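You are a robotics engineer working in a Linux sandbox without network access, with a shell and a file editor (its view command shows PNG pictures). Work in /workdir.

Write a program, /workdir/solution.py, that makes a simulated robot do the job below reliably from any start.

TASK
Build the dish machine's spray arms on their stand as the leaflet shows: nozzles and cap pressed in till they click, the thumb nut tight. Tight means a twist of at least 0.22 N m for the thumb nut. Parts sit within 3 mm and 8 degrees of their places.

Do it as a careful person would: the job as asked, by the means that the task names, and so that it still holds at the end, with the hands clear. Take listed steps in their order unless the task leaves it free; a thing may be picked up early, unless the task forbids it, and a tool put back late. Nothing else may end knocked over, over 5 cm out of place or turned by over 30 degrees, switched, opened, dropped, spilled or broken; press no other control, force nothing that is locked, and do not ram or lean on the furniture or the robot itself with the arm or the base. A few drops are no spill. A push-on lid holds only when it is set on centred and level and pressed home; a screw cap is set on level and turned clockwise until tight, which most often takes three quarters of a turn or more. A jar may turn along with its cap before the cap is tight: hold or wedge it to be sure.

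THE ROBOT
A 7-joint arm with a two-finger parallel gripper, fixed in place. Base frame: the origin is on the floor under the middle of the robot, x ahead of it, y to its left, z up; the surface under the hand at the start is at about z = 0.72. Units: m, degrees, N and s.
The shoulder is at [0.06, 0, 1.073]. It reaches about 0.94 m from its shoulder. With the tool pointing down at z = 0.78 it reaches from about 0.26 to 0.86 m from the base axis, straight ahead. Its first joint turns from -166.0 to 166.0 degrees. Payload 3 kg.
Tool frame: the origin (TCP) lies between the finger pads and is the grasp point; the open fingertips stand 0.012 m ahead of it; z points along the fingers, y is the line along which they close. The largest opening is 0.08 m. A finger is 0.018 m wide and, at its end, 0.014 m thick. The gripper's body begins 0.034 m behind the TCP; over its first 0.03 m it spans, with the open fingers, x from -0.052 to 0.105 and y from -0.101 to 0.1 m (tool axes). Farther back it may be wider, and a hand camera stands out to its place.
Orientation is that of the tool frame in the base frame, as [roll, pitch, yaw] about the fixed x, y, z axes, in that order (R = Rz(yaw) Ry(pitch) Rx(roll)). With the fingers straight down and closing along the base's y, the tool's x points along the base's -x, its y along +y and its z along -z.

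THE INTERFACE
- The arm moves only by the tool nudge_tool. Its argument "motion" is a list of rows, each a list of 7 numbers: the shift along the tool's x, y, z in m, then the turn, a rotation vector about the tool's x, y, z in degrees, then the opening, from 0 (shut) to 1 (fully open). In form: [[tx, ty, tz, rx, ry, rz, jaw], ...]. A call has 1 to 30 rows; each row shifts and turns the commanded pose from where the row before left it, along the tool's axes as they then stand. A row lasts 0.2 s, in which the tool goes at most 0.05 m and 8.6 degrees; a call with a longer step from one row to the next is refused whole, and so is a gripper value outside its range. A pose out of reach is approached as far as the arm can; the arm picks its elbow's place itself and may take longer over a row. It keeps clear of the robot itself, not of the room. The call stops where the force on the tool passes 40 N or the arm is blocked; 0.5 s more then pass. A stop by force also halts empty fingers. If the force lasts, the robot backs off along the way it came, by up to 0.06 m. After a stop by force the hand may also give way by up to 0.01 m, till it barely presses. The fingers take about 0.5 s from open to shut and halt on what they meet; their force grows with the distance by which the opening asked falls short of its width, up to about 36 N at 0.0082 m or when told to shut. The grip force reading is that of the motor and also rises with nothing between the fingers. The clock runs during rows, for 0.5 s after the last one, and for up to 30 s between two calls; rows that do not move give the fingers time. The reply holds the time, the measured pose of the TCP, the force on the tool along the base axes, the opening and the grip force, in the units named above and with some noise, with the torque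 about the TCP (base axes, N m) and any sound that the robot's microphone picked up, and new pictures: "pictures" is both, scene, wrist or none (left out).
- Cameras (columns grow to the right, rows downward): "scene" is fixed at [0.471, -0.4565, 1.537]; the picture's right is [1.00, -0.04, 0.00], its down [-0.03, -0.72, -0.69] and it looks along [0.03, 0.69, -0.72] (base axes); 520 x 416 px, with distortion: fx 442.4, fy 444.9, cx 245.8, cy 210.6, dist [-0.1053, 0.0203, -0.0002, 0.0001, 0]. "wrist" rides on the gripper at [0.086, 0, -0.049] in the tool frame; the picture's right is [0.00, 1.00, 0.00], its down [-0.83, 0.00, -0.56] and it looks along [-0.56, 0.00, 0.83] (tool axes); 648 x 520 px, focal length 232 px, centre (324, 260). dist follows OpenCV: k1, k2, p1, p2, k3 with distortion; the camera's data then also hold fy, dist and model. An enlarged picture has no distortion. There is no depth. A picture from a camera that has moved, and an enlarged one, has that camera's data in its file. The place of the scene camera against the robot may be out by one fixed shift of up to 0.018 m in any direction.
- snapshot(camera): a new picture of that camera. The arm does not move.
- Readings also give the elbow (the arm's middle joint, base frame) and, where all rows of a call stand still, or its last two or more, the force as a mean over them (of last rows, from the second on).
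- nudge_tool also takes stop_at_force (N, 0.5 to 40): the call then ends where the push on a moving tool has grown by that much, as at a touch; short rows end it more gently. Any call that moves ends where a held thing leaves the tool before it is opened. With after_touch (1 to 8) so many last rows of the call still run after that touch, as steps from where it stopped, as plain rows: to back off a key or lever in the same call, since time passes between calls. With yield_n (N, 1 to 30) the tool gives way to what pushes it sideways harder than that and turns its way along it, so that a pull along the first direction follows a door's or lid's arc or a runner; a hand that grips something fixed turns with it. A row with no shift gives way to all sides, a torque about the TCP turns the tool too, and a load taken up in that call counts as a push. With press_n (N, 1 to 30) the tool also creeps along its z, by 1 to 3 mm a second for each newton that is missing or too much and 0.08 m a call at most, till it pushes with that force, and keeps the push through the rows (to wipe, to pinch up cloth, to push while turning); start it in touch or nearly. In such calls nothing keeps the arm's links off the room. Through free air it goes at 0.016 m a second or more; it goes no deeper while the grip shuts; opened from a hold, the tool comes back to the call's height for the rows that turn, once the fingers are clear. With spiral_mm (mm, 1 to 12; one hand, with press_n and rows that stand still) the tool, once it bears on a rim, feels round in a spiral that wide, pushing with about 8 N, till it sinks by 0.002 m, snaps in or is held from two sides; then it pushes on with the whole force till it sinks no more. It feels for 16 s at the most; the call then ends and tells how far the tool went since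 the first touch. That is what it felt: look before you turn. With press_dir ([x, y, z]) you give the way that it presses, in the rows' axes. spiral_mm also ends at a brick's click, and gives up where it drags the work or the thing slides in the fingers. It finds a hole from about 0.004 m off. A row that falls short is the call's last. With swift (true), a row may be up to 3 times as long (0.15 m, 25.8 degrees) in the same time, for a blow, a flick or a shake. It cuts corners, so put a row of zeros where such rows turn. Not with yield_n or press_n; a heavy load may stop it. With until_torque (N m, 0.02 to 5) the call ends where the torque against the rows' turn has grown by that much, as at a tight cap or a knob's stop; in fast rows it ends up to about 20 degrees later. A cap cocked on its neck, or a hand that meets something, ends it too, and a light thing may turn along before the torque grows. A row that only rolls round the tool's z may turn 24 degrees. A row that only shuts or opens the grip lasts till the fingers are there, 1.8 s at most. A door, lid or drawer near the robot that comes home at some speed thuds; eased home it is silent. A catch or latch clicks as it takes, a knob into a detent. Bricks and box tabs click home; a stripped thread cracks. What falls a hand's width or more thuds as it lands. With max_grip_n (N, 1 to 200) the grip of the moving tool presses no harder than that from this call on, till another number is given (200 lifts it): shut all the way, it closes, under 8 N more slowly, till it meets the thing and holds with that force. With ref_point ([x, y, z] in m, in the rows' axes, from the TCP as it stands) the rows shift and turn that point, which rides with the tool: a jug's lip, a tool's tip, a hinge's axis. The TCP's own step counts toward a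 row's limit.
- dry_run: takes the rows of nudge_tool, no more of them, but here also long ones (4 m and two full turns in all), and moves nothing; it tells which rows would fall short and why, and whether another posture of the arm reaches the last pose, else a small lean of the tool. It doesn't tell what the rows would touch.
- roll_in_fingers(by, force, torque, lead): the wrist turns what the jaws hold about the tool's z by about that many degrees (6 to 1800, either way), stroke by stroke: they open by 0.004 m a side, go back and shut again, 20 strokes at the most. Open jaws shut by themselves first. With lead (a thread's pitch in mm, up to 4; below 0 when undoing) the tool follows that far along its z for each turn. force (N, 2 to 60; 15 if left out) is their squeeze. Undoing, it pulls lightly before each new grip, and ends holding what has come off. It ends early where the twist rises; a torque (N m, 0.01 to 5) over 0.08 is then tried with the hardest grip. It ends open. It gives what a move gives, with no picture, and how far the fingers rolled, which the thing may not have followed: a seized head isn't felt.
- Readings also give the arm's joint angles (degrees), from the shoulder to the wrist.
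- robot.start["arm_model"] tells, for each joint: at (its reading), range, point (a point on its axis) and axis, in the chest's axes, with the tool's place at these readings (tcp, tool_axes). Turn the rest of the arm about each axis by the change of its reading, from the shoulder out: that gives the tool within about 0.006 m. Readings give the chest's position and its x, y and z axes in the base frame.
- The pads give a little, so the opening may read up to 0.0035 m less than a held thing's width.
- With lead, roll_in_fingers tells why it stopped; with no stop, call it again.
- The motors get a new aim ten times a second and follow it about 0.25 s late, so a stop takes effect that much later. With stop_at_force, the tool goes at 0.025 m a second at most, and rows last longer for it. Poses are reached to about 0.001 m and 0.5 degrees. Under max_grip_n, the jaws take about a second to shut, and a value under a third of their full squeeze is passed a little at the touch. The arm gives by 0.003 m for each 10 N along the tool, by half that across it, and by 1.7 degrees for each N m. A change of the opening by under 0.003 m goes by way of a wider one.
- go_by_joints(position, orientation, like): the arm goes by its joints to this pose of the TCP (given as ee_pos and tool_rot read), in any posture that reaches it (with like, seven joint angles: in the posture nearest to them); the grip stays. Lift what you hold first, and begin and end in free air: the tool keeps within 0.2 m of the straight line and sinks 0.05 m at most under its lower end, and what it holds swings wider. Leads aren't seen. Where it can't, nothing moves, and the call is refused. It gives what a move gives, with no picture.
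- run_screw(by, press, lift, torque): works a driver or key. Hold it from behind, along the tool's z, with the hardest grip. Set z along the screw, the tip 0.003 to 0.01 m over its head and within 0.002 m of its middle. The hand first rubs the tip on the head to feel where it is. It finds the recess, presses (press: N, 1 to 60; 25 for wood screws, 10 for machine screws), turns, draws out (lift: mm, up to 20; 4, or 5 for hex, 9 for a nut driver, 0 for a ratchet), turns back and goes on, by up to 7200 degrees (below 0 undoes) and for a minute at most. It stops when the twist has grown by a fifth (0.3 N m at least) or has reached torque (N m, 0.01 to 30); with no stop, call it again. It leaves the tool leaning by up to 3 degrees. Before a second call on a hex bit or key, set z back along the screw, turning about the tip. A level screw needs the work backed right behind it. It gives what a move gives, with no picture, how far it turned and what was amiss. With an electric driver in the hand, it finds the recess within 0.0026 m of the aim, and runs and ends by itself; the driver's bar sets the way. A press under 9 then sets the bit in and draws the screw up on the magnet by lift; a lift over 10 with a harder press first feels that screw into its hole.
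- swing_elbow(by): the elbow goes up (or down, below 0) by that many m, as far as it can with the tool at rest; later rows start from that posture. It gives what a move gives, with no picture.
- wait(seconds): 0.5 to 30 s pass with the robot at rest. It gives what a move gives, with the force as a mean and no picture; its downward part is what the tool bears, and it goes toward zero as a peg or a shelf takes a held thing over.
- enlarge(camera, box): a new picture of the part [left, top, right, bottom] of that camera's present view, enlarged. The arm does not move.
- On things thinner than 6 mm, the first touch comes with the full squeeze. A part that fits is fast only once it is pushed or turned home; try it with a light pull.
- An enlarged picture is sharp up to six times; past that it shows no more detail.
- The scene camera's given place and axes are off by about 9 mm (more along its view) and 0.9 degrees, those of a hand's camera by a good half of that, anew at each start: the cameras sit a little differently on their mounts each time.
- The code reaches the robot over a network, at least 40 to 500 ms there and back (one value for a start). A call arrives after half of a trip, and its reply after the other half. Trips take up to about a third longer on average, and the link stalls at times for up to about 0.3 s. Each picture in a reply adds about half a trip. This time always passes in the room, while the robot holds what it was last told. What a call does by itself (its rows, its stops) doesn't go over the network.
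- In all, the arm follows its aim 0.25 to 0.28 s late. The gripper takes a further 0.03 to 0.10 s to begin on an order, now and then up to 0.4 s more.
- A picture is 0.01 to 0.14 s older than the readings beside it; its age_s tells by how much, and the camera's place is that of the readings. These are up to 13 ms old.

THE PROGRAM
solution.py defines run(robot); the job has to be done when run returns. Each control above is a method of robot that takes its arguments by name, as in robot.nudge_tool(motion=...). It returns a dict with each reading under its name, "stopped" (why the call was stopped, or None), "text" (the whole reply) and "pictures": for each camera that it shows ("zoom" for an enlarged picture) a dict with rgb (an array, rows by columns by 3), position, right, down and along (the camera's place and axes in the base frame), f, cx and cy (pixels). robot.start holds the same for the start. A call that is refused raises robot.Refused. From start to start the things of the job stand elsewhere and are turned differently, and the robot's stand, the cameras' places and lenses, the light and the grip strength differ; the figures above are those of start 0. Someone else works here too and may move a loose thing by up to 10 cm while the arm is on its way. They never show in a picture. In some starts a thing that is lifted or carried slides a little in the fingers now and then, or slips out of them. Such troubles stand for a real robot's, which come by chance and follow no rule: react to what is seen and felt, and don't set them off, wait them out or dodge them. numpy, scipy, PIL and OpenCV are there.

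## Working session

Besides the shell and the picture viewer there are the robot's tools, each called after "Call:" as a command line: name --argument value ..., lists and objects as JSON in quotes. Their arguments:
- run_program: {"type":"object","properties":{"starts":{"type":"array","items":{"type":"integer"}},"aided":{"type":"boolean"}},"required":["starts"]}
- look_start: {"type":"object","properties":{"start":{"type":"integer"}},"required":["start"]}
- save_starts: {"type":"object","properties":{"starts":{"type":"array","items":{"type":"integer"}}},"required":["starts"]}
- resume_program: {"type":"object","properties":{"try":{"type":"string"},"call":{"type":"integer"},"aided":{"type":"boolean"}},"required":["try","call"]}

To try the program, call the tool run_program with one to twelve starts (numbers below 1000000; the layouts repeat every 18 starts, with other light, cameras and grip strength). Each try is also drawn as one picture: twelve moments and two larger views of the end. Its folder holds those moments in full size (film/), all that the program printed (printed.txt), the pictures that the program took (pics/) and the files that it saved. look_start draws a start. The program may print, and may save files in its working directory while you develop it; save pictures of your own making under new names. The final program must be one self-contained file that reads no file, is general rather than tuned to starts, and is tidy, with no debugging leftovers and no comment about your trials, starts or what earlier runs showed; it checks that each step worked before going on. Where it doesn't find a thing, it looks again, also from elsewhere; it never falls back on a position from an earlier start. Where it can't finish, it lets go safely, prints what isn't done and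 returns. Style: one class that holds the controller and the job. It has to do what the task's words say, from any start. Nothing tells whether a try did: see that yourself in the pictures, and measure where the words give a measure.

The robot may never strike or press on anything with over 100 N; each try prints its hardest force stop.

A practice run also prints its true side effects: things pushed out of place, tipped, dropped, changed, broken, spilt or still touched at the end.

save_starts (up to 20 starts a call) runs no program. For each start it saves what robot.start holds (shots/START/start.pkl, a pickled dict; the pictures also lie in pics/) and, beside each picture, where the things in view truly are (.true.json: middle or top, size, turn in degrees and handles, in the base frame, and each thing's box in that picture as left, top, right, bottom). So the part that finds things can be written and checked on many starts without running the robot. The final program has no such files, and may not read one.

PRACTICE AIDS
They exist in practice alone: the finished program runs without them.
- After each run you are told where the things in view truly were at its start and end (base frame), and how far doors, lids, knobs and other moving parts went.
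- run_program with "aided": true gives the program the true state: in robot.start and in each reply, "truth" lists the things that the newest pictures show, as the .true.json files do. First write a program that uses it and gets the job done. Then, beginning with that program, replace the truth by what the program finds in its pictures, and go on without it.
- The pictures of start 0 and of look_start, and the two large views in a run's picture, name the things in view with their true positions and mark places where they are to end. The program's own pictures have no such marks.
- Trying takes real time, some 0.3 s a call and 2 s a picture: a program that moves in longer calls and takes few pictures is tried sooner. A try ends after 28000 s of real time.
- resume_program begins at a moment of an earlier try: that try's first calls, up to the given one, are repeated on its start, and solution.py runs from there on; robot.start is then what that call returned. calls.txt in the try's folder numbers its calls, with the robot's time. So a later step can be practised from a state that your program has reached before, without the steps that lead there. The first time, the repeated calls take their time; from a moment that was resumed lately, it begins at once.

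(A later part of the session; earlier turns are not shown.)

```bash
cd /workdir && cat src/30_find.py src/40_plan.py
```

```text
    # ---- Finding things ----

    def plan_view(self, view, image, frame, half, step):
        """An image of a view as seen square on a frame's xy plane, with the points that it shows."""
        x, y = np.meshgrid(*(np.arange(-h, h + step / 2, step) for h in half))
        points = apply(frame, np.dstack([x, y, 0 * x]))
        return cv2.remap(image, np.float32(self.project(view, points)[0]), None, cv2.INTER_LINEAR), points

    def find_board(self, kind, views):
        """The score and pose of the rack or the mat, from the patch of its colour that fits its size best."""
        model, found = SHAPES[kind], []
        for view in views:
            mask, points = self.plan_view(view, np.uint8(view.colours[model.colour] & view.free),
                                          shift(300, 0, TABLE + model.high[2]), (700, 1000), 3)
            mask = cv2.morphologyEx(mask, cv2.MORPH_CLOSE, np.ones((21, 21), np.uint8))
            for contour in cv2.findContours(mask, cv2.RETR_EXTERNAL, cv2.CHAIN_APPROX_SIMPLE)[0]:
                if cv2.contourArea(contour) * 9 > model.high[0] * model.high[1]:
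                    middle, sides, yaw = cv2.minAreaRect(np.float32(points[contour[:, 0, 1], contour[:, 0, 0], :2]))
                    misfit = norm(np.sort(sides)[::-1] / 2 / model.high[:2] - 1)
                    yaw += 90 * (sides[0] < sides[1])
                    found.append((1 - 2 * misfit, shift(*middle, TABLE) @ turn("z", yaw)))
        return max(found, key=lambda f: f[0], default=(0.0, None))

    def find_long(self, kind, views):
        """The score and pose of a long thing, sought along the straight edges in the pictures."""
        model, leaning = SHAPES[kind], kind == "leaflet"
        bar = model.solids[0]
        length, width = bar.outline.max(0)
        ends = np.concatenate([self.ground(view, self.lines(view), TABLE + (5 if leaning else bar.z[1]))
                               for view in views])
        spans = norm(ends[:, 1] - ends[:, 0], axis=1)
        tried, found = [], []
        for k in np.argsort(-spans):
            if not 0.4 * length < spans[k] < 2.1 * length or norm(ends[k, 0, :2]) > 1100 or any(
                    (abs(apply(back, ends[k]))[:, :2] < (1.5 * length, 3)).all() for back in tried):
                continue
            line = shift(*ends[k].mean(0)[:2], TABLE) @ turn("z", heading(ends[k, 1] - ends[k, 0]))
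            if leaning and line[:2, 1] @ line[:2, 3] < 0:
                line = line @ turn("z", 180)
            tried.append(inv(line))
            play = length - spans[k] / 2 + 12
            sides = np.add.outer([-width, width], [-3, 0, 3]).ravel()
            offsets = grid(np.arange(-play, play, 3), sides, [0, 6]) @ line[:3, :3].T
            scores = self.scan(model, line, offsets, views, 2.5)
            found.append((scores.max(), shift(*offsets[scores.argmax()]) @ line))
        spreads = (8, 8, 4, 8, 8, 5) if "arm" in kind else (8, 8, 0.3, 0.1, 0.1, 5)
        fits = []
        for _, pose in sorted(found, key=lambda f: -f[0])[:5]:
            home = pose if "arm" in kind else shift(0, 0, TABLE - pose[2, 3]) @ pose
            score, pose = self.fit(model, pose, views, WIDE_REACHES, (home, np.eye(3), spreads))
            fits.append((score * min(1, self.coverage(model, pose, views) / 0.7), pose))
        return max(fits, key=lambda f: f[0], default=(0.0, None))

    @staticmethod
    def lines(view):
        """The end pixels of a view's straight edges."""
        if "lines" not in view.maps:
            found = cv2.createLineSegmentDetector().detect(np.ascontiguousarray(view.rgb[..., 0]))[0]
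            view.maps["lines"] = np.zeros((0, 2, 2)) if found is None else found.reshape(-1, 2, 2)
        return view.maps["lines"]

    def rack_holes(self, view, rack):
        """The rack's open holes in a view: where they are on the rack, and their pixels."""
        model = SHAPES["rack"]
        offsets = grid(np.arange(-36, 37, 3), np.arange(-36, 37, 3), [0])
        turned = [rack @ turn("z", a) for a in (-6, -3, 0, 3, 6)]
        scores = np.array([self.scan(model, pose, offsets, [view], 3.5) for pose in turned])
        i, j = np.unravel_index(scores.argmax(), scores.shape)
        pose = self.fit(model, shift(*offsets[j]) @ turned[i], [view], WIDE_REACHES)[1]
        rows = []
        for hole in RACK_HOLES:
            patch, points = self.plan_view(view, view.rgb[..., 1] * view.free, pose @ shift(*hole), (10, 10), 0.25)
            rim = norm(points - apply(pose, hole), axis=2) > 8.5
            dark = np.clip((0.88 - patch / max(np.median(patch[rim]), 1)) / 0.2, 0, 1)
            if dark[rim].mean() < 0.01 and 55 < dark.sum() / 16 < 150:
                rows.append(np.r_[hole, self.project(view, np.tensordot(dark, points, 2) / dark.sum())[0]])
        return np.reshape(rows, (-1, 5))

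    def calibrate(self, views, rack):
        """Finds how the hand camera sits on its mount from the rack's holes; tells whether it could."""
        for view in self.sharpest(views, rack.pose[:3, 3], 8):
            if "holes" not in view.maps:
                view.maps["holes"] = self.rack_holes(view, rack.pose)
        sights = [(view, view.maps["holes"]) for view in views if len(view.maps.get("holes", ())) >= 6]

        def misses(x):
            pose, rows = rack.pose @ to_pose(np.r_[x[6:9], 0, 0, x[9]]), [x[:3] / 30, x[3:6] / 3, x[8:9] * 3]
            for view in views:
                view.pose = view.given @ to_pose(x[:6])
            for view, holes in sights:
                rows.append((self.project(view, apply(pose, holes[:, :3]))[0] - holes[:, 3:]).ravel())
            return np.concatenate(rows)

        best = least_squares(misses, np.zeros(10), loss="soft_l1", f_scale=0.4)
        self.debug = best.x, np.median(abs(best.fun)), [len(h) for _, h in sights]
        good = len(sights) >= 2 and np.percentile(abs(best.fun), 90) < 1.0
        if good:
            self.camera_fix = to_pose(best.x[:6])
            rack.pose = rack.pose @ to_pose(np.r_[best.x[6:8], 0, 0, 0, best.x[9]])
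        for view in views:
            view.pose = view.given @ self.camera_fix
        return good

    def novelties(self, views, height):
        """Spots at a height where the views show a small closed outline that no known thing explains."""
        spots, maps = [], []
        for view in views:
            unknown = np.uint8(view.free)
            for thing in self.things:
                if thing.kind in ("rack", "mat", "stand"):
                    _, pixels, _, depths = self.edges(thing.model, thing.pose, view, 2000)
                    for pixel, depth in zip(np.clip(pixels, -99, 999), np.maximum(depths, 60)):
                        cv2.circle(unknown, tuple(map(int, pixel)), int(2 + 2 * view.f / depth), 0, -1)
                elif thing is not self.held:
                    pixels, depths = self.project(view, apply(thing.pose, thing.model.points))
                    if (depths > 10).sum() > 2:
                        hull = cv2.convexHull(np.int32(pixels[depths > 10]))
                        cv2.polylines(cv2.fillConvexPoly(unknown, hull, 0), [hull], True, 0, 5)
            scale = view.f / norm(self.ground(view, view.size / 2, TABLE) - view.pose[:3, 3])
            window = np.ones((int(14 * scale) * 2 + 1,) * 2, np.uint8)
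            ways = [cv2.dilate(cv2.blur(edges * unknown, (3, 3)), window) for edges in self.edge_maps(view, 0)]
            closed = np.sort(ways, 0)[:4].mean(0) / 255
            worth = cv2.GaussianBlur(closed, (0, 0), 4 * scale) - 0.5 * cv2.blur(closed, (int(130 * scale),) * 2)
            peaks = (worth == cv2.dilate(worth, window)) & (worth > 0.25)
            spots.append(self.ground(view, np.argwhere(peaks)[:, ::-1], TABLE + height))
            maps.append(worth * view.free)
        spots, kept = np.concatenate(spots), []
        pixels = [self.project(view, spots)[0] for view in views]
        worth = (sum(map(self.lookup, maps, pixels))
                 / (sum(map(self.lookup, [view.free for view in views], pixels)) + 0.7))
        for spot in spots[np.argsort(-worth)]:
            if norm(spot[:2]) < 1050 and all(norm(spot - other) > 14 for other in kept):
                kept.append(spot)
        return kept

    def support(self, points):
        """The height of the table or board under points."""
        heights = np.full(len(points), TABLE)
        for thing in self.things:
            if thing.kind in ("mat", "rack", "stand"):
                top = thing.model.solids[0].z[-1]
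                local = apply(inv(thing.pose), points) * (1, 1, 0) + (0, 0, top - 2)
                over = (abs(local) < thing.model.high).all(1)
                over[over] = distance(thing.model.solids, local[over]) < -1.4
                heights[over] = TABLE + top
        return heights

    def attitudes(self, kind, fallen):
        """The ways in which a part may rest, each with the leaning ways that an edge under it allows."""
        model = SHAPES[kind]
        spins = [turn("z", a) for a in range(0, model.period or 1, 15)]
        downhill = heading(self.thing("mat").pose[:3, 0]) + np.arange(0, 360, 45)
        leans = [turn("z", a) @ turn("y", tilt) @ turn("z", -a) for a, tilt in grid(downhill, [11, 17, 24])]
        if kind in NOZZLES or kind == "cap":
            fallen, leans = True, []
        ways = [(spin, [lean @ spin for lean in leans]) for spin in spins]
        if fallen:
            ways += [(spin @ turn("x", 180), []) for spin in spins if kind not in REVERSIBLE]
            ways += [(turn("z", a) @ turn("y", 100 if kind == "hub" else 90), []) for a in range(0, 360, 20)]
        return ways

    def identify(self, spot, kinds, views, fallen):
        """Scores, kinds and poses of parts that may explain what the views show at a spot."""
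        views = self.sharpest(views, spot, 3)
        corner = np.r_[spot[:2] - 100, 0]
        floor = self.support(corner + grid(range(201), range(201), [0])).reshape(201, 201)

        def resting(model, attitude, places):
            points = apply(attitude, model.points - model.middle)
            points = points[points[:, 2] < points[:, 2].min() + 12][::4]
            cells = np.rint(places[:, None, :2] + points[:, :2] - corner[:2]).astype(int)
            return np.c_[places[:, :2], (floor[cells[..., 0], cells[..., 1]] - points[:, 2]).max(1)]

        found, around = [], spot + grid(range(-16, 17, 2), range(-16, 17, 2), [0])
        for kind in kinds:
            model = SHAPES[kind]
            if not any(self.lookup(v.colours[model.colour], self.project(v, around)[0]).mean() > 0.04 for v in views):
                continue
            places = around if model.size < 40 else spot + grid(range(-30, 31, 3), range(-30, 31, 3), [0])
            for level, leaning in self.attitudes(kind, fallen):
                flat = resting(model, level, places)
                for attitude in [level] + leaning * bool(np.ptp(flat[:, 2]) > 1):
                    middles = resting(model, attitude, places)
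                    middles = middles[(middles[:, 2] < flat[:, 2] - 1) | (attitude is level)]
                    if len(middles):
                        pose = attitude @ shift(*-model.middle)
                        scores = self.scan(model, pose, middles, views, 1.2 if model.size < 40 else 1.6)
                        found.append((scores.max(), kind, shift(*middles[scores.argmax()]) @ pose))
        fits = []
        for rough, kind, pose in sorted(found, key=lambda f: -f[0]):
            if rough > 0.3 and len(fits) < 8 and sum(f[1] == kind for f in fits) < 4:
                reaches = (SHAPES[kind].size / 18,) * 2 + REACHES
                score, pose = self.fit(SHAPES[kind], pose, views, reaches, (pose, np.eye(3), LOOSE))
                fits.append((score * self.coverage(SHAPES[kind], pose, views) ** 2, kind, pose))
        return fits

    def discover(self, views, fallen=False):
        """Looks in the views for the small parts whose places are not known."""
        for height in (16, 72, 19):
            missing = SMALL_PARTS - Counter(thing.kind for thing in self.things)
            kinds = [kind for kind in missing if SHAPES[kind].high[2] > height - 10]
            found, misses = [], 0
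            for spot in self.novelties(views, height) if kinds else ():
                if misses < 14 and not any(f[0] > 0.45 and self.covers(*f[1:], spot[None], 6) for f in found):
                    fits = self.identify(spot, kinds, views, fallen)
                    misses = 0 if any(f[0] > 0.45 for f in fits) else misses + 1
                    found += fits
            for score, kind, pose in sorted(found, key=lambda f: -f[0]):
                if score > 0.39 and missing[kind] and self.vacant(kind, pose):
                    self.add(kind, self.rested(kind, pose), score)
                    missing[kind] -= 1

    @staticmethod
    def covers(kind, pose, points, margin):
        """Whether a thing, grown by a margin, takes in a good share of these points."""
        solids = [s for s in SHAPES[kind].solids if kind not in SMALL_PARTS or not s.hollow]
        return (distance(solids, apply(inv(pose), points)) < margin).mean() > 0.1

    def vacant(self, kind, pose, part=None):
        """Whether no known thing, but for a part, is in the way of one of this kind at a pose."""
        body = apply(pose, SHAPES[kind].body)
        return not any(self.covers(t.kind, t.pose, body, -1) for t in self.things if t is not part)

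    def rested(self, kind, pose):
        """A small part's measured pose, set on what bears it, and level if it is nearly so."""
        model = SHAPES[kind]
        middle = apply(pose, model.middle)
        if kind in REVERSIBLE and pose[2, 2] < 0:
            pose = pose @ turn("x", 180)
        downhill, tilt = turn("z", heading(pose[:3, 2])), angle(pose[:3, 2], UP)
        spin = heading((inv(downhill @ turn("y", tilt)) @ pose)[:3, 0]) if model.period else 0
        if abs((tilt + 45) % 90 - 45) < (9 if model.size < 40 else 5):
            tilt = 90 * round(tilt / 90)
        pose = shift(*middle) @ downhill @ turn("y", tilt) @ turn("z", spin) @ shift(*-model.middle)
        points = apply(pose, model.points)
        rise = (self.support(points) - points[:, 2]).max()
        return shift(0, 0, np.clip(rise, -3, 3) * (rise > -8)) @ pose

    def refit(self, thing, views, spreads, reaches=REACHES, detail=None):
        """Measures a thing, or a detail of it, near its known pose; tells whether the views show it there."""
        model = detail or thing.model
        views = [self.unhidden(view, thing, model) for view in views]
        score, pose = self.fit(model, thing.pose, views, reaches, (thing.pose, np.eye(3), spreads))
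        thing.score = score
        if score > SEEN:
            thing.pose = pose
        return score > SEEN

    def examine(self, part, view):
        """Measures a loose part in a close view, whichever way it lies; tells whether it is there."""
        if part.kind not in SMALL_PARTS:
            return self.refit(part, [view], (3, 3, 0.3, 2, 2, 2), WIDE_REACHES + REACHES[-2:])
        fits = self.identify(apply(part.pose, part.model.middle), [part.kind], [view], True)
        fits.append((*self.fit(part.model, part.pose, [view], REACHES, (part.pose, np.eye(3), LOOSE)),))
        for *_, pose in sorted(fits, key=lambda f: -f[0]):
            if self.vacant(part.kind, pose, part):
                part.pose = self.rested(part.kind, pose)
                break
        level = abs((angle(part.pose[:3, 2], UP) + 45) % 90 - 45) < 1
        there = self.refit(part, [view], (3, 3, 0.02, 0.1, 0.1, 10) if level else (3, 3, 0.2, 4, 4, 10))
        part.pose = self.rested(part.kind, part.pose)
        return there

    def seek(self, kind, views):
        """The pose of a large thing; more pictures, from elsewhere, join the views until it shows."""
        find = self.find_board if kind in ("rack", "mat") else self.find_long
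        bearings = [20, -90, 90, -45, 0, 45]
        while True:
            score, pose = find(kind, views)
            if score > (0.55 if kind == "leaflet" else 0.35):
                return pose
            if not bearings:
                raise RuntimeError(f"the {kind} is nowhere to be seen")
            views.append(self.look(apply(turn("z", bearings.pop()), [520, 0, TABLE]), None, 440, floor=HIGH))

    def survey(self):
        """Looks over the table, calibrates the hand camera and finds the things; tells whether it could."""
        del self.things[1:]
        first = [self.view(self.robot.start["pictures"]["scene"]), self.picture()]
        mat, rack = (self.seek(kind, first)[:3, 3] for kind in ("mat", "rack"))
        row = shift(*(mat + rack) / 2) @ turn("z", heading(rack - mat))
        wide, close, inward = [], [], heading(-row[:3, 1] * (row[:2, 1] @ row[:2, 3]))
        self.lookouts = apply(row, grid([-420, -140, 140, 420], [0], [0]))
        for point in self.lookouts:
            wide.append(self.look(point, None, 440, inward, HIGH))
            close += [self.picture(point + across * row[:3, 1], 185) for across in (-115, 115)]
        rack = self.add("rack", self.seek("rack", wide))
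        sides = heading(self.tool[:3, 0]) + np.array([90, 160, 80]) * np.sign(self.joints[6] + 45.01)
        close.append(self.look(rack.pose[:3, 3], 185, 400, sides[0], HIGH))
        self.calibrate(wide + close, rack)
        for kind in ("leaflet", "stand"):
            self.add(kind, self.seek(kind, wide))
        close += [self.look(rack.pose[:3, 3], 145, 215, side) for side in sides[1:]]
        if not self.calibrate(wide + close, rack):
            return False
        for kind in ("mat", "wash arm", "rinse arm"):
            self.add(kind, self.seek(kind, wide))
        for thing in self.things[2:]:
            self.refit(thing, wide + close, LOOSE if "arm" in thing.kind else LEVEL, WIDE_REACHES)
        self.discover(wide + close)
        return True

    def loose(self, kind):
        return [thing for thing in self.things if thing.kind == kind and not thing.fitted]

    def lose(self, part):
        """Forgets where a part is, but for the spot where a search for it should begin."""
        self.things = [thing for thing in self.things if thing is not part]
        self.last_seen = np.r_[part.pose[:2, 3], TABLE]
        self.held = None

    def search(self, kind):
        """Looks for a part of this kind, first where one was lost and then all over the table."""
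        points = sorted(self.lookouts, key=lambda point: norm(point - self.last_seen))
        for point in [self.last_seen, *points]:
            if self.loose(kind):
                return
            wide, close = [], []
            for side in heading(-point) + np.array([-40, 40]):
                wide.append(self.look(point, None, 340, side))
                close += [self.picture(point + across * self.tool[:3, 1], 160) for across in (-90, 90)]
            for thing in self.things:
                if thing.kind in SMALL_PARTS and not thing.fitted and self.coverage(thing.model, thing.pose, close) == 1:
                    if self.refit(thing, self.sharpest(close, thing.pose[:3, 3], 2), LOOSE):
                        thing.pose = self.rested(thing.kind, thing.pose)
                    else:
                        self.lose(thing)
            if kind not in SMALL_PARTS:
                score, pose = self.find_long(kind, wide)
                if score > 0.42 and self.vacant(kind, pose):
                    self.refit(self.add(kind, pose), wide + close, LOOSE, WIDE_REACHES)
            self.discover(wide + close, True)
        if not self.loose(kind):
            raise RuntimeError(f"no {kind} is to be seen")

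    # ---- Planning holds ----

    def cheapest(self, options, judge):
        """The cheapest option whose tool pose the arm reaches; judge tells an option's further cost."""
        options = [option for option in options if option.pose[2, 2] < -0.4]
        if not options:
            return None
        for option, joints, strain in zip(options, *self.postures(np.array([o.pose for o in options]))):
            option.joints = joints
            option.cost += strain + self.seconds(self.joints, joints) / 2
        best = Record(cost=np.inf)
        for option in sorted(options, key=lambda o: o.cost):
            if option.cost < best.cost - 0.5:
                option.cost += judge(option)
                best = min(best, option, key=lambda o: o.cost)
        return best if best.cost < np.inf else None

    @staticmethod
    def spins(part):
        """The turns about its axis that leave a part as it is."""
        return [turn("z", a) for a in range(0, 360, part.model.period or 15)]

    def picking(self, part, pose, onward):
        """The best way to take a part at a pose; onward plans what is to follow with a grip."""
        followers = {}

        def judge(option):
            width, across = option.grip.width, option.pose[:3, 1]
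            option.back = unit(UP - across * across[2])
            if self.clearance(option.joints, width, 1, part) < 0.7:
                return np.inf
            costs = {}
            for opening in (width + 14, width + 9, width + 5):
                if self.clearance(option.joints, opening, 1, part) >= 0.7:
                    gap = self.clearance(option.joints, opening, 7, part, np.outer([6, 18, 34, HOVER], option.back))
                    costs[opening] = 40 / gap + 40 / (opening - width) - 8.5 if gap > 1 else np.inf
                    if gap > 6:
                        break
            if min(costs.values(), default=np.inf) == np.inf:
                return np.inf
            option.opening = min(costs, key=costs.get)
            if id(option.grip) not in followers:
                followers[id(option.grip)] = onward(option.grip)
            option.onward = followers[id(option.grip)]
            if not option.onward:
                return np.inf
            eye = apply(option.pose, CAMERA) + HOVER * option.back
            hidden = self.hidden(apply(pose, part.model.body[:20]), eye, part).mean()
            return costs[option.opening] + option.onward.risk + 10 * hidden

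        options = [Record(part=part, rest=pose, grip=grip, cost=grip.cost, pose=pose @ spin @ grip.pose)
                   for grip in GRIPS[part.kind] for spin in self.spins(part)]
        return self.cheapest([option for option in options if abs(option.pose[2, 1]) < 0.5
                              and apply(option.pose, PALM)[:, 2].min() > TABLE + 2], judge)

    def seat(self, step):
        return self.thing(step.base).pose @ step.seat

    def placing(self, step, part, grip):
        """The best way to bring a part to its seat with a grip, and how high above it to let go."""
        seat = self.seat(step)

        def judge(option):
            def gap(*lifts):
                return self.clearance(option.joints, grip.width + 8, 7, part, np.outer(lifts, UP))

            option.lift, spare = step.drop, gap(step.drop) - 1
            while spare > 0.2 and option.lift > 0:
                option.lift = max(option.lift - spare, 0)
                spare = gap(option.lift) - 1
            room = gap(*option.lift + np.array([6, 20, 40])) if spare > -0.1 else 0
            if room < 2:
                return np.inf
            eye = apply(option.pose, CAMERA) + (step.depth + 15) * UP
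            hidden = self.hidden(apply(seat, grid([-8, 8], [-8, 8], [step.depth + 1])), eye, part).mean()
            option.risk = 40 / room - 5.7 + 20 * hidden
            return option.risk

        return self.cheapest([Record(spin=spin, cost=0.0, pose=seat @ spin @ grip.pose)
                              for spin in self.spins(part)], judge)

    def laying(self, step, part, grip):
        """The best way to lay a part on the rack or the mat so that it can be taken anew and fitted."""
        model, usable = part.model, {}

        def lying(spot, attitude):
            pose = attitude @ shift(*-model.middle)
            return shift(*spot - UP * apply(pose, model.points)[:, 2].min()) @ pose

        def judge(option):
            if (self.clearance(option.joints, grip.width + 8, 1, part) < 0.7
                    or self.clearance(option.joints, grip.width + 8, 7, part, np.outer([8, 25], UP)) < 6):
                return np.inf
            key = option.rest.tobytes()
            if key not in usable:
                usable[key] = self.picking(part, option.rest, lambda other: self.placing(step, part, other))
            return 0 if usable[key] else np.inf

        spots = np.concatenate([apply(board.pose, grid([-52, 0, 52], [-26, 26], [board.model.high[2]]))
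                                for board in (self.thing("rack"), self.thing("mat"))])
        others = [apply(t.pose, t.model.points)[:, :2] for t in self.things if t.kind in GRIPS and t is not part]
        room = norm(spots[:, None, :2] - np.concatenate(others), axis=2).min(1)
        options = []
        for spot in spots[np.argsort(-room)[:2]]:
            for yaw, tilt, spin in grid(range(0, 360, 30), [0, 90, 110], [0, 180]):
                rest = lying(spot, turn("z", yaw) @ turn("y", min(tilt, 90)))
                pose = lying(spot + 0.5 * UP, turn("z", yaw) @ turn("y", tilt)) @ turn("z", spin) @ grip.pose
                options.append(Record(rest=rest, pose=pose, cost=tilt / 10, risk=0.0))
        return self.cheapest(options, judge)

    def plan(self, step, parts):
        """The best way to take one of the parts: straight to its seat, or else to a better place first."""
        for onward in (self.placing, self.laying):
            plans = [self.picking(part, part.pose, partial(onward, step, part)) for part in parts]
            if any(plans):
                return min(filter(None, plans), key=lambda plan: plan.cost)
        return None
```

```bash
cd /workdir && cat src/50_job.py dev/rec.py dev/x3.py dev/build.py dev/odd.sh dev/tr.sh
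```

```text
    # ---- The job ----

    def holding(self):
        """Whether the part is still between the fingers; if it has slipped out, it counts as lost."""
        if self.held:
            self.held.pose = self.tool @ self.in_hand
            if self.width < self.grip_width - 5:
                self.lose(self.held)
        return bool(self.held)

    def lower(self, goal, pace=4.0, touches=2):
        """Goes to a pose with care and stops at a firm touch; tells whether the tool got there."""
        for _ in range(touches):
            if not self.move(goal, pace=pace, stop_at_force=8):
                break
        return norm((self.tool - goal)[:3, 3]) < 3

    def let_go(self, rise):
        """Opens the fingers a little, once they press no more, and rises."""
        self.held = None
        self.move(self.tool, self.tool, min(self.grip_width + 8, 80))
        self.move(shift(0, 0, rise) @ self.aim, pace=15, rest=1)

    def fetch(self, step):
        """Tries to take a part for a step."""
        self.search(step.kind)
        plan = self.plan(step, self.loose(step.kind))
        part = plan.part if plan else self.loose(step.kind)[0]
        for _ in range(3):
            if not plan:
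                return self.lose(part)
            hover = shift(*HOVER * plan.back) @ plan.pose
            self.opening = max(self.opening, plan.opening)
            if not self.travel(hover, plan.joints):
                return None
            view = self.picture(apply(part.pose, part.model.middle), min(0.7 * part.model.size + 10, 110))
            plan = self.examine(part, view) and self.plan(step, [part])
            if plan and norm(to_vector(inv(hover) @ shift(*HOVER * plan.back) @ plan.pose)) < 12:
                break
        else:
            return None
        self.opening, self.grip_width = plan.opening, plan.grip.width
        self.move(shift(*HOVER * plan.back) @ plan.pose, shift(*28 * plan.back) @ plan.pose)
        if self.lower(plan.pose):
            self.move(0)
        if self.opening or abs(self.width + 0.7 - self.grip_width) > 3:
            return self.let_go(40)
        self.held, self.in_hand = part, inv(self.tool) @ plan.pose @ inv(plan.grip.pose)
        self.in_hand[1, 3] = 0
        self.taken = plan
        return self.move(shift(0, 0, 25) @ self.aim, pace=9)

    def set_down(self, plan=None):
        """Lays the held part down as planned, or else where it was taken."""
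        part, plan = self.held, plan or self.taken
        if self.travel(shift(0, 0, 25) @ plan.pose, plan.joints) and self.holding():
            self.lower(plan.pose, 2)
            part.pose = plan.rest
            self.let_go(40)

    def measure_held(self, view):
        """Finds how the part sits in the fingers, in which it may have slid; tells whether it shows."""
        part, model = self.held, self.held.model
        views = [Record(**{**vars(view), "free": np.ones_like(view.free)})]
        prior = part.pose, (self.tool @ inv(self.taken.pose))[:3, :3], (1.5, 1.5, 0.05, 3, 3, 3)
        score, pose = self.fit(model, part.pose, views, REACHES, prior)
        offsets = grid(range(-10, 11), [0], range(-10, 11)) @ self.tool[:3, :3].T
        swung = [self.tool @ turn("y", k * min(6, 500 / model.size)) @ self.in_hand for k in range(-6, 7)]
        scores = np.array([self.scan(model, start, offsets, views, 0.8) for start in swung])
        i, j = np.unravel_index(scores.argmax(), scores.shape)
        slid_score, slid = self.fit(model, shift(*offsets[j]) @ swung[i], views, REACHES + REACHES[2:])
        self.debug = score, slid_score, (apply(slid, model.middle) - apply(pose, model.middle)) @ self.tool[:3, :3]
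        if slid_score > score + 0.03 and norm(apply(slid, model.middle) - apply(pose, model.middle)) > 2:
            score, pose = slid_score, slid
        part.score = score
        if score > SEEN:
            part.pose, self.in_hand = pose, inv(self.tool) @ pose
        return score > SEEN

    def measure_base(self, base, view):
        """Measures the stand by its spindle's tip, or an arm on it; tells whether the view shows it."""
        detail = SHAPES["spindle tip"] if base.kind == "stand" else None
        return self.refit(base, [view], (1, 1, 0.005, 0.005, 0.005, 0.005 if detail else 0.5), REACHES, detail)

    def find_work(self):
        """Looks for the stand anew and takes along the parts that are fitted on it."""
        stand = self.thing("stand")
        before, middle = stand.pose, stand.pose[:3, 3]
        views = [self.look(middle, None, 380, heading(-middle) + side) for side in (-40, 40)]
        if not self.refit(stand, views, LEVEL, WIDE_REACHES):
            stand.pose = self.seek("stand", views)
            stand.pose = stand.pose @ turn("z", 180 * (stand.pose[:3, 0] @ before[:3, 0] < 0))
        for thing in self.things:
            if thing.fitted:
                thing.pose = stand.pose @ inv(before) @ thing.pose
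                if "arm" in thing.kind:
                    self.refit(thing, views, LEVEL, WIDE_REACHES)

    def line_up(self, step):
        """Takes the held part over its seat, by pictures that show both; returns the way to place it."""
        part, base = self.held, self.thing(step.base)
        over = shift(0, 0, step.depth + (17 if part.model.size < 40 else 34))
        for attempt in range(5):
            plan = self.placing(step, part, Record(pose=inv(self.in_hand), width=self.grip_width))
            if not plan:
                return self.set_down(self.laying(step, part, Record(pose=inv(self.in_hand), width=self.grip_width)))
            away = np.sign(plan.pose[:3, 1] @ (plan.pose - self.thing("leaflet").pose)[:3, 3])
            aside = shift(0, 55 * away * (part.model.size > 75))
            arrived = self.travel(over @ plan.pose @ aside, plan.joints)
            if not self.holding() or not arrived:
                return None
            held = self.measure_held(self.picture(apply(part.pose, part.model.middle), min(0.6 * part.model.size + 12, 90)))
            there = self.measure_base(base, self.picture(apply(self.seat(step), (step.depth - 3) * UP), 32))
            aim = self.seat(step) @ plan.spin @ inv(self.in_hand)
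            change, plan.pose = to_vector(inv(plan.pose) @ aim), aim
            if held and there and norm(change[:3]) < 2.5 and norm(change[3:]) < 4:
                plan.over = over @ aim
                return plan
            if attempt == 2 and not there:
                self.find_work()
        return self.set_down()

    def insert(self, step, plan, feel):
        """Lowers the held part to its seat, if wished feeling for the way in; tells whether it is in."""
        goal = shift(0, 0, plan.lift) @ plan.pose
        self.move(plan.over, plan.over, shift(0, 0, step.depth + 3) @ plan.pose, pace=20, rest=1)
        if not self.holding():
            return False
        self.clicked = False
        if step.pressed and plan.lift < 1:
            self.move(rest=10, press_n=14)
        else:
            for _ in range(3):
                if self.lower(goal, 2 if step.depth < 20 else 4, 1):
                    break
                goal[:2, 3] = self.tool[:2, 3]
        if feel and not self.clicked and self.tool[2, 3] > goal[2, 3] + 3:
            self.move(rest=5, press_n=12, spiral_mm=4)
            if self.tool[2, 3] > goal[2, 3] + 3:
                self.lower(shift(0, 0, goal[2, 3] - self.tool[2, 3]) @ self.tool)
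        if self.clicked or self.tool[2, 3] < goal[2, 3] + 3:
            return True
        self.move(shift(0, 0, plan.over[2, 3] - self.tool[2, 3]) @ self.tool, pace=15)
        return False

    def press_home(self, step, part):
        """Presses on a part that stands in its seat, with the shut fingers, until it clicks."""
        plan = self.placing(step, part, grip(0, shift(0, 0, part.model.high[2]) @ pointing(), 0, 0))
        if plan and self.travel(shift(0, 0, step.depth + 12) @ plan.pose, plan.joints):
            self.move(0, shift(0, 0, step.depth + 2) @ plan.pose)
            for force in (14, 22):
                if not self.clicked and self.tool[2, 3] > plan.pose[2, 3] - 3:
                    self.move(rest=8, press_n=force)
            self.move(shift(0, 0, 25) @ self.tool, 40)

    def seated(self, part, seat):
        """Whether pictures show a part at its seat; its pose is then brought up to date."""
        middle, radius = apply(seat, part.model.middle), min(0.7 * part.model.size + 10, 130)
        for side in (None, 60, -60):
            view = (self.picture(middle, radius) if side is None else
                    self.look(middle, radius, 200, heading(self.tool[:3, 0]) + side))
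            part.pose = seat
            if self.refit(part, [view], (0.3, 0.3, 2, 1, 1, 4), (5, 3.5) + REACHES):
                error = to_vector(inv(seat) @ part.pose)
                part.pose = seat @ turn("z", error[5])
                if norm(error[:3]) < 2 and norm(error[3:5 + (part.model.period > 30)]) < 6:
                    return True
        return False

    def put(self, step, feel):
        """Tries to fit the held part; tells whether it is fitted."""
        part = self.held
        plan = self.line_up(step)
        if not (plan and self.insert(step, plan, feel)):
            return False
        part.pose = self.seat(step)
        self.let_go(30)
        if step.pressed and not self.clicked:
            self.press_home(step, part)
        part.fitted = self.seated(part, self.seat(step)) or (step.pressed and self.clicked)
        return part.fitted

    def snug(self):
        """Turns the held nut on in small steps while it resists; returns the twist that it bore."""
        twists = [0.0]
        while len(twists) < 30 and twists[-1] < 0.31 and (len(twists) < 5 or max(twists[-3:]) > 0.08):
            self.roll(3 if twists[-1] > 0.15 else 7, 4, PITCH)
            twists.append(np.mean([self.robot.wait(seconds=0.5)["wrist_torque"][2] for _ in range(3)]))
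        return max(twists[-1] - 0.04, *np.convolve(twists, (0.5, 0.5)))

    def tighten(self):
        """Screws the thumb nut down, stroke by stroke, until it is tight."""
        nut, stand = self.thing("thumb nut"), self.thing("stand")
        hold = min(GRIPS[nut.kind], key=lambda grip: grip.cost)
        home = stand.pose @ shift(0, 0, NUT_HOME)
        rise, stiff, twist = (nut.pose - home)[2, 3], False, 0.0
        poses = np.array([nut.pose @ spin @ hold.pose for spin in self.spins(nut)])
        joints, strain = self.postures(poses)
        k = np.argmin(strain + abs(joints[:, 6] - self.arm.low[6] - 40) / 10)
        if not self.travel(shift(0, 0, 25) @ poses[k], joints[k]):
            raise RuntimeError("the thumb nut is out of reach")
        begin = shift(0, 0, -rise) @ poses[k]
        for _ in range(24):
            self.move(shift(0, 0, rise) @ begin, 0, pace=10)
            start = self.joints[6]
            if stiff:
                twist, stiff = self.snug(), False
            else:
                stiff = self.roll(239, 24, PITCH, until_torque=0.17)
            rise = max(rise - PITCH * (self.joints[6] - start) / 360, 0)
            self.move(hold.width + 12)
            if twist > 0.25:
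                break
            self.roll(start - self.joints[6], 24)
        self.move(shift(0, 0, 40) @ self.aim, rest=1)
        if twist <= 0.25 or not self.seated(nut, home):
            raise RuntimeError("the thumb nut is not tight")
        arm = self.thing("rinse arm")
        view = self.look(arm.pose[:3, 3], 130, 230, heading(arm.pose[:3, 1] * (arm.pose[:3, 1] @ self.tool[:3, 0])))
        self.refit(arm, [view], (0.5, 0.5, 0.005, 0.005, 0.005, 5), (9, 7) + WIDE_REACHES)

    def do(self, step):
        """Does one step of the leaflet."""
        puts = 0
        for _ in range(14):
            if not self.holding():
                self.fetch(step)
            elif self.put(step, puts > 0):
                return
            else:
                puts += 1
        raise RuntimeError(f"the {step.kind} could not be fitted")

    def build(self, todo):
        """Does the steps in their order and strikes each from the list once it is done."""
        while todo:
            self.do(todo[0])
            if todo[0].kind == "thumb nut":
                self.tighten()
            del todo[0]

    def run(self):
        todo = list(LEAFLET)
        try:
            if not (self.survey() or self.survey()):
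                raise RuntimeError("the hand camera could not be calibrated")
            self.last_seen = self.lookouts.mean(0)
            self.build(todo)
            print("The spray arms are built.")
        except (RuntimeError, self.robot.Refused) as trouble:
            print(f"Stopped: {trouble}. Not done: {', '.join(step.kind for step in todo)}.")
            if self.holding():
                self.set_down()
        self.move(shift(0, 0, max(TABLE + 220 - self.tool[2, 3], 0)) @ self.tool)


def run(robot):
    SprayArmBuilder(robot).run()
import pickle, time
np.set_printoptions(precision=1, suppress=True, linewidth=220)
class Rec:
    def __init__(s, robot):
        s._r = robot; s.start = robot.start; s.Refused = robot.Refused; s._t = time.time(); s._n = 0
        s._f = open('calls.pkl', 'wb'); pickle.dump(('start', {}, robot.start), s._f); s._l = open('trace.txt', 'w')
    def __getattr__(s, name):
        def call(**k):
            import sys
            f = sys._getframe(1); who = []
            while f and len(who) < 2 and f.f_code.co_name not in ('run', 'do'):
                if f.f_code.co_name not in who + ['move', 'send', 'swing', 'picture', '<genexpr>', '<listcomp>', 'build']: who.append(f.f_code.co_name)
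                f = f.f_back
            try: r = getattr(s._r, name)(**k)
            except s.Refused as e:
                pickle.dump((name, k, str(e)), s._f); print('REFUSED', name, k, e, file=s._l, flush=True); raise
            pickle.dump((name, k, r), s._f); s._f.flush(); s._n += 1
            line = '%d %4.0f/%.0f %6s %s %s' % (s._n, time.time() - s._t, time.process_time(), r.get('time_s'), name[:5], '<'.join(who))
            if 'ee_pos' in r:
                line += ' p%s r%s F%s Mz%.2f w%.1f q%s' % (np.array(r['ee_pos']) * 1000, np.array(r['tool_rot']), np.array(r['ft_force']), r['wrist_torque'][2], r['width'] * 1000, np.rint(r['joint angles']).astype(int))
                if 'like' in k and abs(np.array(k['like']) - r['joint angles']).max() > 12: line += ' LIKE%s' % np.rint(k['like']).astype(int)
                for key in ('heard', 'stopped'):
                    if r.get(key): line += ' %s:%s' % (key.upper(), str(r[key])[:70])
            print(' '.join(line.split()), file=s._l, flush=True)
            return r
        return call

class Dbg(SprayArmBuilder):
    """logs decisions, saves overlays and state for resuming"""
    def log(s, *a): print('   #', *a, file=s.robot._l, flush=True)
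    def shot(s, tag, view, things):
        im = view.rgb[..., ::-1].copy()
        for t, c in zip(things, ((255, 0, 255), (0, 255, 255))):
            for p in s.edges(t.model, t.pose, view)[1]:
                if s.lookup(view.free, p) or t is s.held: cv2.circle(im, tuple(np.rint(np.clip(p, -1e4, 1e4) * 8).astype(int)), 8, c, -1, cv2.LINE_AA, 3)
        cv2.imwrite('o%03d_%s_%s.jpg' % (s.robot._n, tag, things[0].kind.replace(' ', '')), im)
    def refit(s, thing, views, spreads, reaches=REACHES, detail=None):
        before = thing.pose; r = super().refit(thing, views, spreads, reaches, detail); m = thing.model.middle
        import sys; who = sys._getframe(1).f_code.co_name
        s.log('refit', who, thing.kind, '%.2f' % thing.score, 'at', apply(thing.pose, m), 'd', apply(thing.pose, m) - apply(before, m), to_vector(thing.pose @ inv(before))[3:], 'tilt %.0f' % angle(thing.pose[:3, 2], UP))
        if len(views) == 1: s.shot(who, s.unhidden(views[0], thing, thing.model), [thing])
        return r
    def measure_held(s, view):
        before = s.in_hand; r = super().measure_held(view); m = s.held.model.middle
        s.log('held', s.held.kind, '%.2f' % s.held.score, 'd', apply(s.in_hand, m) - apply(before, m), to_vector(s.in_hand @ inv(before))[3:], 'free %.2f %.2f' % s.debug[:2], s.debug[2]); s.shot('held', view, [s.held]); return r
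    def plan(s, step, parts):
        t = time.process_time(); p = super().plan(step, parts)
        s.log('plan', step.kind, '%.1fs' % (time.process_time() - t), *(('cost %.1f grip %.1f risk %.1f open %.0f tilt %.0f lift' % (p.cost, p.grip.cost, p.onward.risk, p.opening - p.grip.width, angle(-p.pose[:3, 2], UP)), round(getattr(p.onward, 'lift', -1), 1), p.pose[:3, 3]) if p else ('NONE',))); return p
    def lose(s, part): s.log('LOSE', part.kind, part.pose[:3, 3]); super().lose(part)
    def add(s, kind, pose, score=1.0):
        s.log('add', kind, '%.2f' % score, apply(pose, SHAPES[kind].middle), 'tilt %.0f' % angle(pose[:3, 2], UP)); return super().add(kind, pose, score)
    def insert(s, step, plan, feel):
        s.log('aim', plan.pose[:3, 3], 'lift %.1f' % plan.lift); r = super().insert(step, plan, feel)
        s.log('insert', step.kind, 'OK' if r else 'FAILED', s.clicked, s.tool[:3, 3] - plan.pose[:3, 3], s.force); return r
    def snug(s):
        r = super().snug(); s.log('snug %.3f' % r); return r
    def find_work(s): s.log('FIND WORK'); super().find_work()
    def set_down(s, plan=None): s.log('SET DOWN', bool(plan)); super().set_down(plan)
    def press_home(s, step, part): s.log('PRESS HOME'); super().press_home(step, part)
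    def seated(s, part, seat):
        r = super().seated(part, seat)
        if not r: s.log('NOT SEATED', part.kind)
        return r
    def travel(s, goal, joints):
        r = super().travel(goal, joints)
        if not r: s.log('TRAVEL FAILED', goal[:3, 3])
        return r
    def do(s, step):
        k = [x is step for x in LEAFLET].index(True); s.log('STEP', k, step.kind, 'call', s.robot._n)
        pickle.dump(dict(fix=s.camera_fix, lookouts=s.lookouts, things=[(t.kind, t.pose, t.fitted) for t in s.things], call=s.robot._n, opening=s.opening), open('state%02d.pkl' % k, 'wb'))
        super().do(step)

def resumed(robot, d, k):
    """a builder in the state saved before step k of try d"""
    start = pickle.load(open('/workdir/runs/%s/calls.pkl' % d, 'rb'))[2]
    r = Rec(robot); r.start = start; r._f.seek(0); pickle.dump(('start', {}, start), r._f); r._f.truncate()
    b = Dbg(r); st = pickle.load(open('/workdir/runs/%s/state%02d.pkl' % (d, k), 'rb')); r._n = st['call']
    b.camera_fix, b.lookouts, b.opening = st['fix'], st['lookouts'], st['opening']; b.last_seen = b.lookouts.mean(0)
    b.things = [Record(kind=kind, model=SHAPES[kind], pose=pose, score=1, fitted=f) for kind, pose, f in st['things']]
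    b.note(r.wait(seconds=0.5)); return b
def run(robot):
    import traceback
    robot=Rec(robot); b=Dbg(robot)
    try:
        b.run(); b.log('END', sum(t.fitted for t in b.things), 'fitted')
    except Exception: print('# CRASH', traceback.format_exc(),file=robot._l,flush=True); raise
import glob,sys
src=''.join(open(f).read() for f in sorted(glob.glob('/workdir/src/*.py')))
if __name__=='__main__':
    open('/workdir/solution.py','w').write(src+''.join('\n'+open(f).read() for f in sys.argv[1:]))
#!/bin/bash
# odd.sh prefix: unusual events of the tries
for d in runs/$1*; do echo "== $d $(grep -E '^[0-9]+ ' $d/trace.txt | tail -1 | tr -s ' ' | cut -d' ' -f1-3) $(grep '# END' $d/trace.txt)"
awk '/^[0-9]/{n=$1} /# STEP/{s=$3} /FAILED|NOT SEATED|LOSE|SET DOWN|PRESS HOME|FIND WORK|NONE|CRASH|REFUSED|snug [0-9]|thud|crack|passed its limit|left the tool|blocked|short|ASIDE|SLID|PUSH/{x=$0; sub(/ p\[.*q\[[^]]*\]/,"",x); gsub(/ +/," ",x); print "s" s, "c" n, substr(x,1,130)}' $d/trace.txt | head -${2:-14}; done
#!/bin/bash
# tr.sh dir from to [pattern]: compact trace between calls
awk -v a=$2 -v b=$3 '/^[0-9]/{n=$1} n>=a&&n<=b' runs/$1/trace.txt | grep -v " None enlar\| None snaps" | grep -E "${4:-.}" | sed 's/ q\[[^]]*\]//; s/ Mz[-0-9.]*//; s/^\([0-9]*\) [0-9]*\/[0-9]* /\1 /; s/\[ */[/g; s/ *\]/]/g; s/ nudge//' | tr -s ' '
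```

```bash
cd /workdir && ls runs | tail -12; nproc; free -g | head -2; cat dev/eng.py dev/t10.py dev/t13.py dev/t14.py dev/x4.py dev/x5.py
```

```text
015_start34
015_start35
016_start29
016_start31
016_start34
016_start35
017_start29
017_start31
017_start34
017_start35
018_start31
018_start35
2
               total        used        free      shared  buff/cache   available
Mem:               3           0           3           0           0           3
import sys,pickle,time,json,glob,os; sys.path.insert(0,'/workdir/dev')
from build import src
open('/workdir/tmp/sol_%d.py'%(os.getpid()%8),'w').write(src)
exec(compile(src,'/workdir/tmp/sol_%d.py'%(os.getpid()%8),'exec'))
from mont import mont
np.set_printoptions(precision=2,suppress=True,linewidth=200)
def draw(v,model,pose,view,crop=True,size=430,im=None):
    pts,px,n,d=v.edges(model,pose,view)
    im=view.rgb[...,::-1].copy(); lo=np.zeros(2,int); hi=view.size
    if crop: lo=np.clip(px.min(0)-12,0,view.size-20).astype(int); hi=np.clip(px.max(0)+12,20,view.size).astype(int)
    s=size/max(hi-lo); im=cv2.resize(im[lo[1]:hi[1],lo[0]:hi[0]],None,fx=s,fy=s,interpolation=cv2.INTER_CUBIC)
    for p in (px-lo+.5)*s-.5: cv2.circle(im,tuple(np.rint(np.clip(p,-1e4,1e4)*8).astype(int)),7,(255,0,255),-1,cv2.LINE_AA,3)
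    return im
def shot(i): return pickle.load(open(f'/workdir/shots/{i}/start.pkl','rb'))
NAMES={'spindle stand':'stand','square hub':'hub','long wash arm':'wash arm','square spacer':'spacer','short rinse arm':'rinse arm','bronze collar':'collar','spindle cap':'cap'}
def truth(i):
    out={}
    for f in glob.glob(f'/workdir/shots/{i%18}/pics/*.true.json'):
        d=json.load(open(f))
        for t in (d if isinstance(d,list) else d['things']): out[tuple(t['centre'])]=Record(kind=NAMES.get(t['name'],t['name']),c=np.array(t['centre'])*1000,yaw=t['yaw'],tilt=t['tilt'])
    return list(out.values())
def calls(d):
    f=open(f'/workdir/runs/{d}/calls.pkl','rb'); out=[]
    while 1:
        try: out.append(pickle.load(f))
        except Exception: return out
def loadviews(d,fix=None):
    C=calls(d); cur=[None]
    rb=Record(start=C[0][2],snapshot=lambda **k:{'pictures':{'wrist':cur[0]}}); b=SprayArmBuilder(rb); V=[]
    if fix is not None: b.camera_fix=fix
    for i,(n,k,r) in enumerate(C[1:],1):
        if isinstance(r,str): continue
        if 'ee_pos' in r: b.note(r)
        for c,p in r['pictures'].items():
            if k.get('camera')=='wrist': cur[0]=p; V.append(b.picture()); V[-1].call=i; V[-1].tool=b.tool; V[-1].truth=r.get('truth'); V[-1].width=b.width
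    return b,V,C
__name__='x'; exec(open('/workdir/dev/t6.py').read())
for d in sys.argv[1:]:
    b,V,C=boot(d); f='/workdir/tmp/disc_%s.pkl'%d
    if os.path.exists(f): [b.add(*x) for x in pickle.load(open(f,'rb'))]
    else: b.discover(V); pickle.dump([(t.kind,t.pose) for t in b.things if t.kind in SMALL_PARTS],open(f,'wb'))
    out=[]
    for st in LEAFLET:
        for _ in range(2):
            t=time.time(); p=b.plan(st,b.loose(st.kind))
            if not p: out.append(st.kind+' NONE'); part=(b.loose(st.kind) or [b.add(st.kind,np.eye(4))])[0]; break
            part=p.part; out.append('%s c%.0f r%.0f o%.0f t%.0f/%.0f l%.0f %.0fs'%(st.kind[:3]+st.kind[-1],p.cost,p.onward.risk,p.opening-p.grip.width,angle(-p.pose[:3,2],UP),angle(-p.onward.pose[:3,2],UP),getattr(p.onward,'lift',-1),time.time()-t))
            if hasattr(p.onward,'rest'): part.pose=p.onward.rest
            else: b.joints=p.onward.joints; break
        part.pose=b.seat(st); part.fitted=True
    print(d,' | '.join(out),flush=True)
exec(open('/workdir/dev/eng.py').read())
def P(r):
    T=shift(*np.multiply(r['ee_pos'],1000)); T[:3,:3]=Rotation.from_euler('xyz',r['tool_rot'],degrees=True).as_matrix(); return T
d=sys.argv[1]; C=calls(d); cmd=meas=P(C[0][2]); EA=[];EB=[]
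for i,(n,k,r) in enumerate(C[1:],1):
    if isinstance(r,str) or 'ee_pos' not in r: continue
    T=P(r)
    if n=='go_by_joints': cmd=P(dict(ee_pos=k['position'],tool_rot=k['orientation'])); m=cmd
    elif n=='nudge_tool':
        m=meas
        for row in k['motion']:
            D=to_pose(np.r_[np.multiply(row[:3],1000),row[3:6]]); cmd=cmd@D; m=m@D
    a,b=(T-cmd)[:3,3],(T-m)[:3,3]
    if int(sys.argv[2])<=i<=int(sys.argv[3]): print(i,n[:5],len(k.get('motion',[])),[x[:6] for x in k if x not in('motion','position','like','orientation')],'STOP' if r['stopped'] else '','cum',a.round(1),'%.1f'%norm(to_vector(inv(T)@cmd)[3:]),'meas',b.round(1),'%.1f'%norm(to_vector(inv(T)@m)[3:]))
    if r['stopped'] or 'press_n' in k: cmd=T
    elif n=='nudge_tool': EA.append(a);EB.append(b)
    meas=T
print(np.std(EA,0),np.std(EB,0))
exec(open('/workdir/dev/eng.py').read())
def P(r):
    T=shift(*np.multiply(r['ee_pos'],1000)); T[:3,:3]=Rotation.from_euler('xyz',r['tool_rot'],degrees=True).as_matrix(); return T
for d in sys.argv[1:]:
  C=calls(d); C=[c for c in C[1:] if not isinstance(c[2],str)]
  for i,(n,k,r) in enumerate(C):
    if n=='go_by_joints' and i>60 and i<330:
        cmd=P(dict(ee_pos=k['position'],tool_rot=k['orientation'])); q=np.array(r['joint angles']); out=f"{i+1} q{np.rint(q).astype(int)} e{norm((P(r)-cmd)[:2,3]):.1f}"
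        for n2,k2,r2 in C[i+1:i+6]:
            if n2=='go_by_joints' or 'press_n' in k2: break
            if n2=='nudge_tool':
                for row in k2['motion']: cmd=cmd@to_pose(np.r_[np.multiply(row[:3],1000),row[3:6]])
                q2=np.array(r2['joint angles']); out+=f" | {len(k2['motion'])}r dq3 {q2[2]-q[2]:.1f} e{norm((P(r2)-cmd)[:2,3]):.1f}"; q=q2
        print(' '.join(out.split()))
def run(robot):
    import traceback
    robot=Rec(robot); b=Dbg(robot)
    try:
        b.survey(); b.last_seen=b.lookouts.mean(0)
        pickle.dump(dict(fix=b.camera_fix, lookouts=b.lookouts, things=[(t.kind, t.pose, t.fitted) for t in b.things], call=robot._n, opening=b.opening), open('state00.pkl', 'wb'))
        S=b.thing('stand').pose
        h=heading(S[:3,3])
        for yaw in h+np.array([-20,40,100,160,220,280]):
            g=shift(*S[:2,3],893)@pointing(yaw)
            q,_=b.postures(g[None]); b.travel(g,q[0])
            b.picture(apply(S,[0,0,115]),25); b.picture(apply(S,[0,0,60]),120)
    except Exception: print(traceback.format_exc(),file=robot._l,flush=True)
    print(' '*3000)
def run(robot):
    b=SprayArmBuilder(robot); R={}
    def err(G): return norm((b.tool-G)[:2,3])
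    for x,y,yaw in ((477,40,150),(600,-270,0),(280,-430,-60),(480,-180,60),(750,100,30)):
        G=shift(x,y,960)@pointing(yaw); q=b.postures(G[None])[0][0]
        up=lambda d: shift(0,0,d)@G
        for name in ('fast','ease','ease2','joints','fast+j','slow'):
            b.swing(up(60),q); t=robot.wait(seconds=0.5)['time_s']
            if name.startswith('fast'): b.move(G)
            if name=='ease': b.move(up(25),up(10),up(3),G)
            if name=='ease2': b.move(up(32),up(16),up(8),up(4),up(2),up(.8),G)
            if name=='slow': b.move(G,pace=6)
            if name in('joints','fast+j'): b.swing(G,b.joints)
            e=[err(G)]; r=robot.wait(seconds=0.5); b.note(r); e.append(err(G)); t=r['time_s']-t-.5
            b.note(robot.wait(seconds=1.5)); e.append(err(G))
            b.move(up(-14),pace=3); e.append(err(G)); b.move(up(-18),pace=3); e.append(err(G))
            R.setdefault(name,[]).append(e+[t])
    for k,v in R.items(): print(k,np.mean(v,0).round(1),np.max(v,0).round(1))
```

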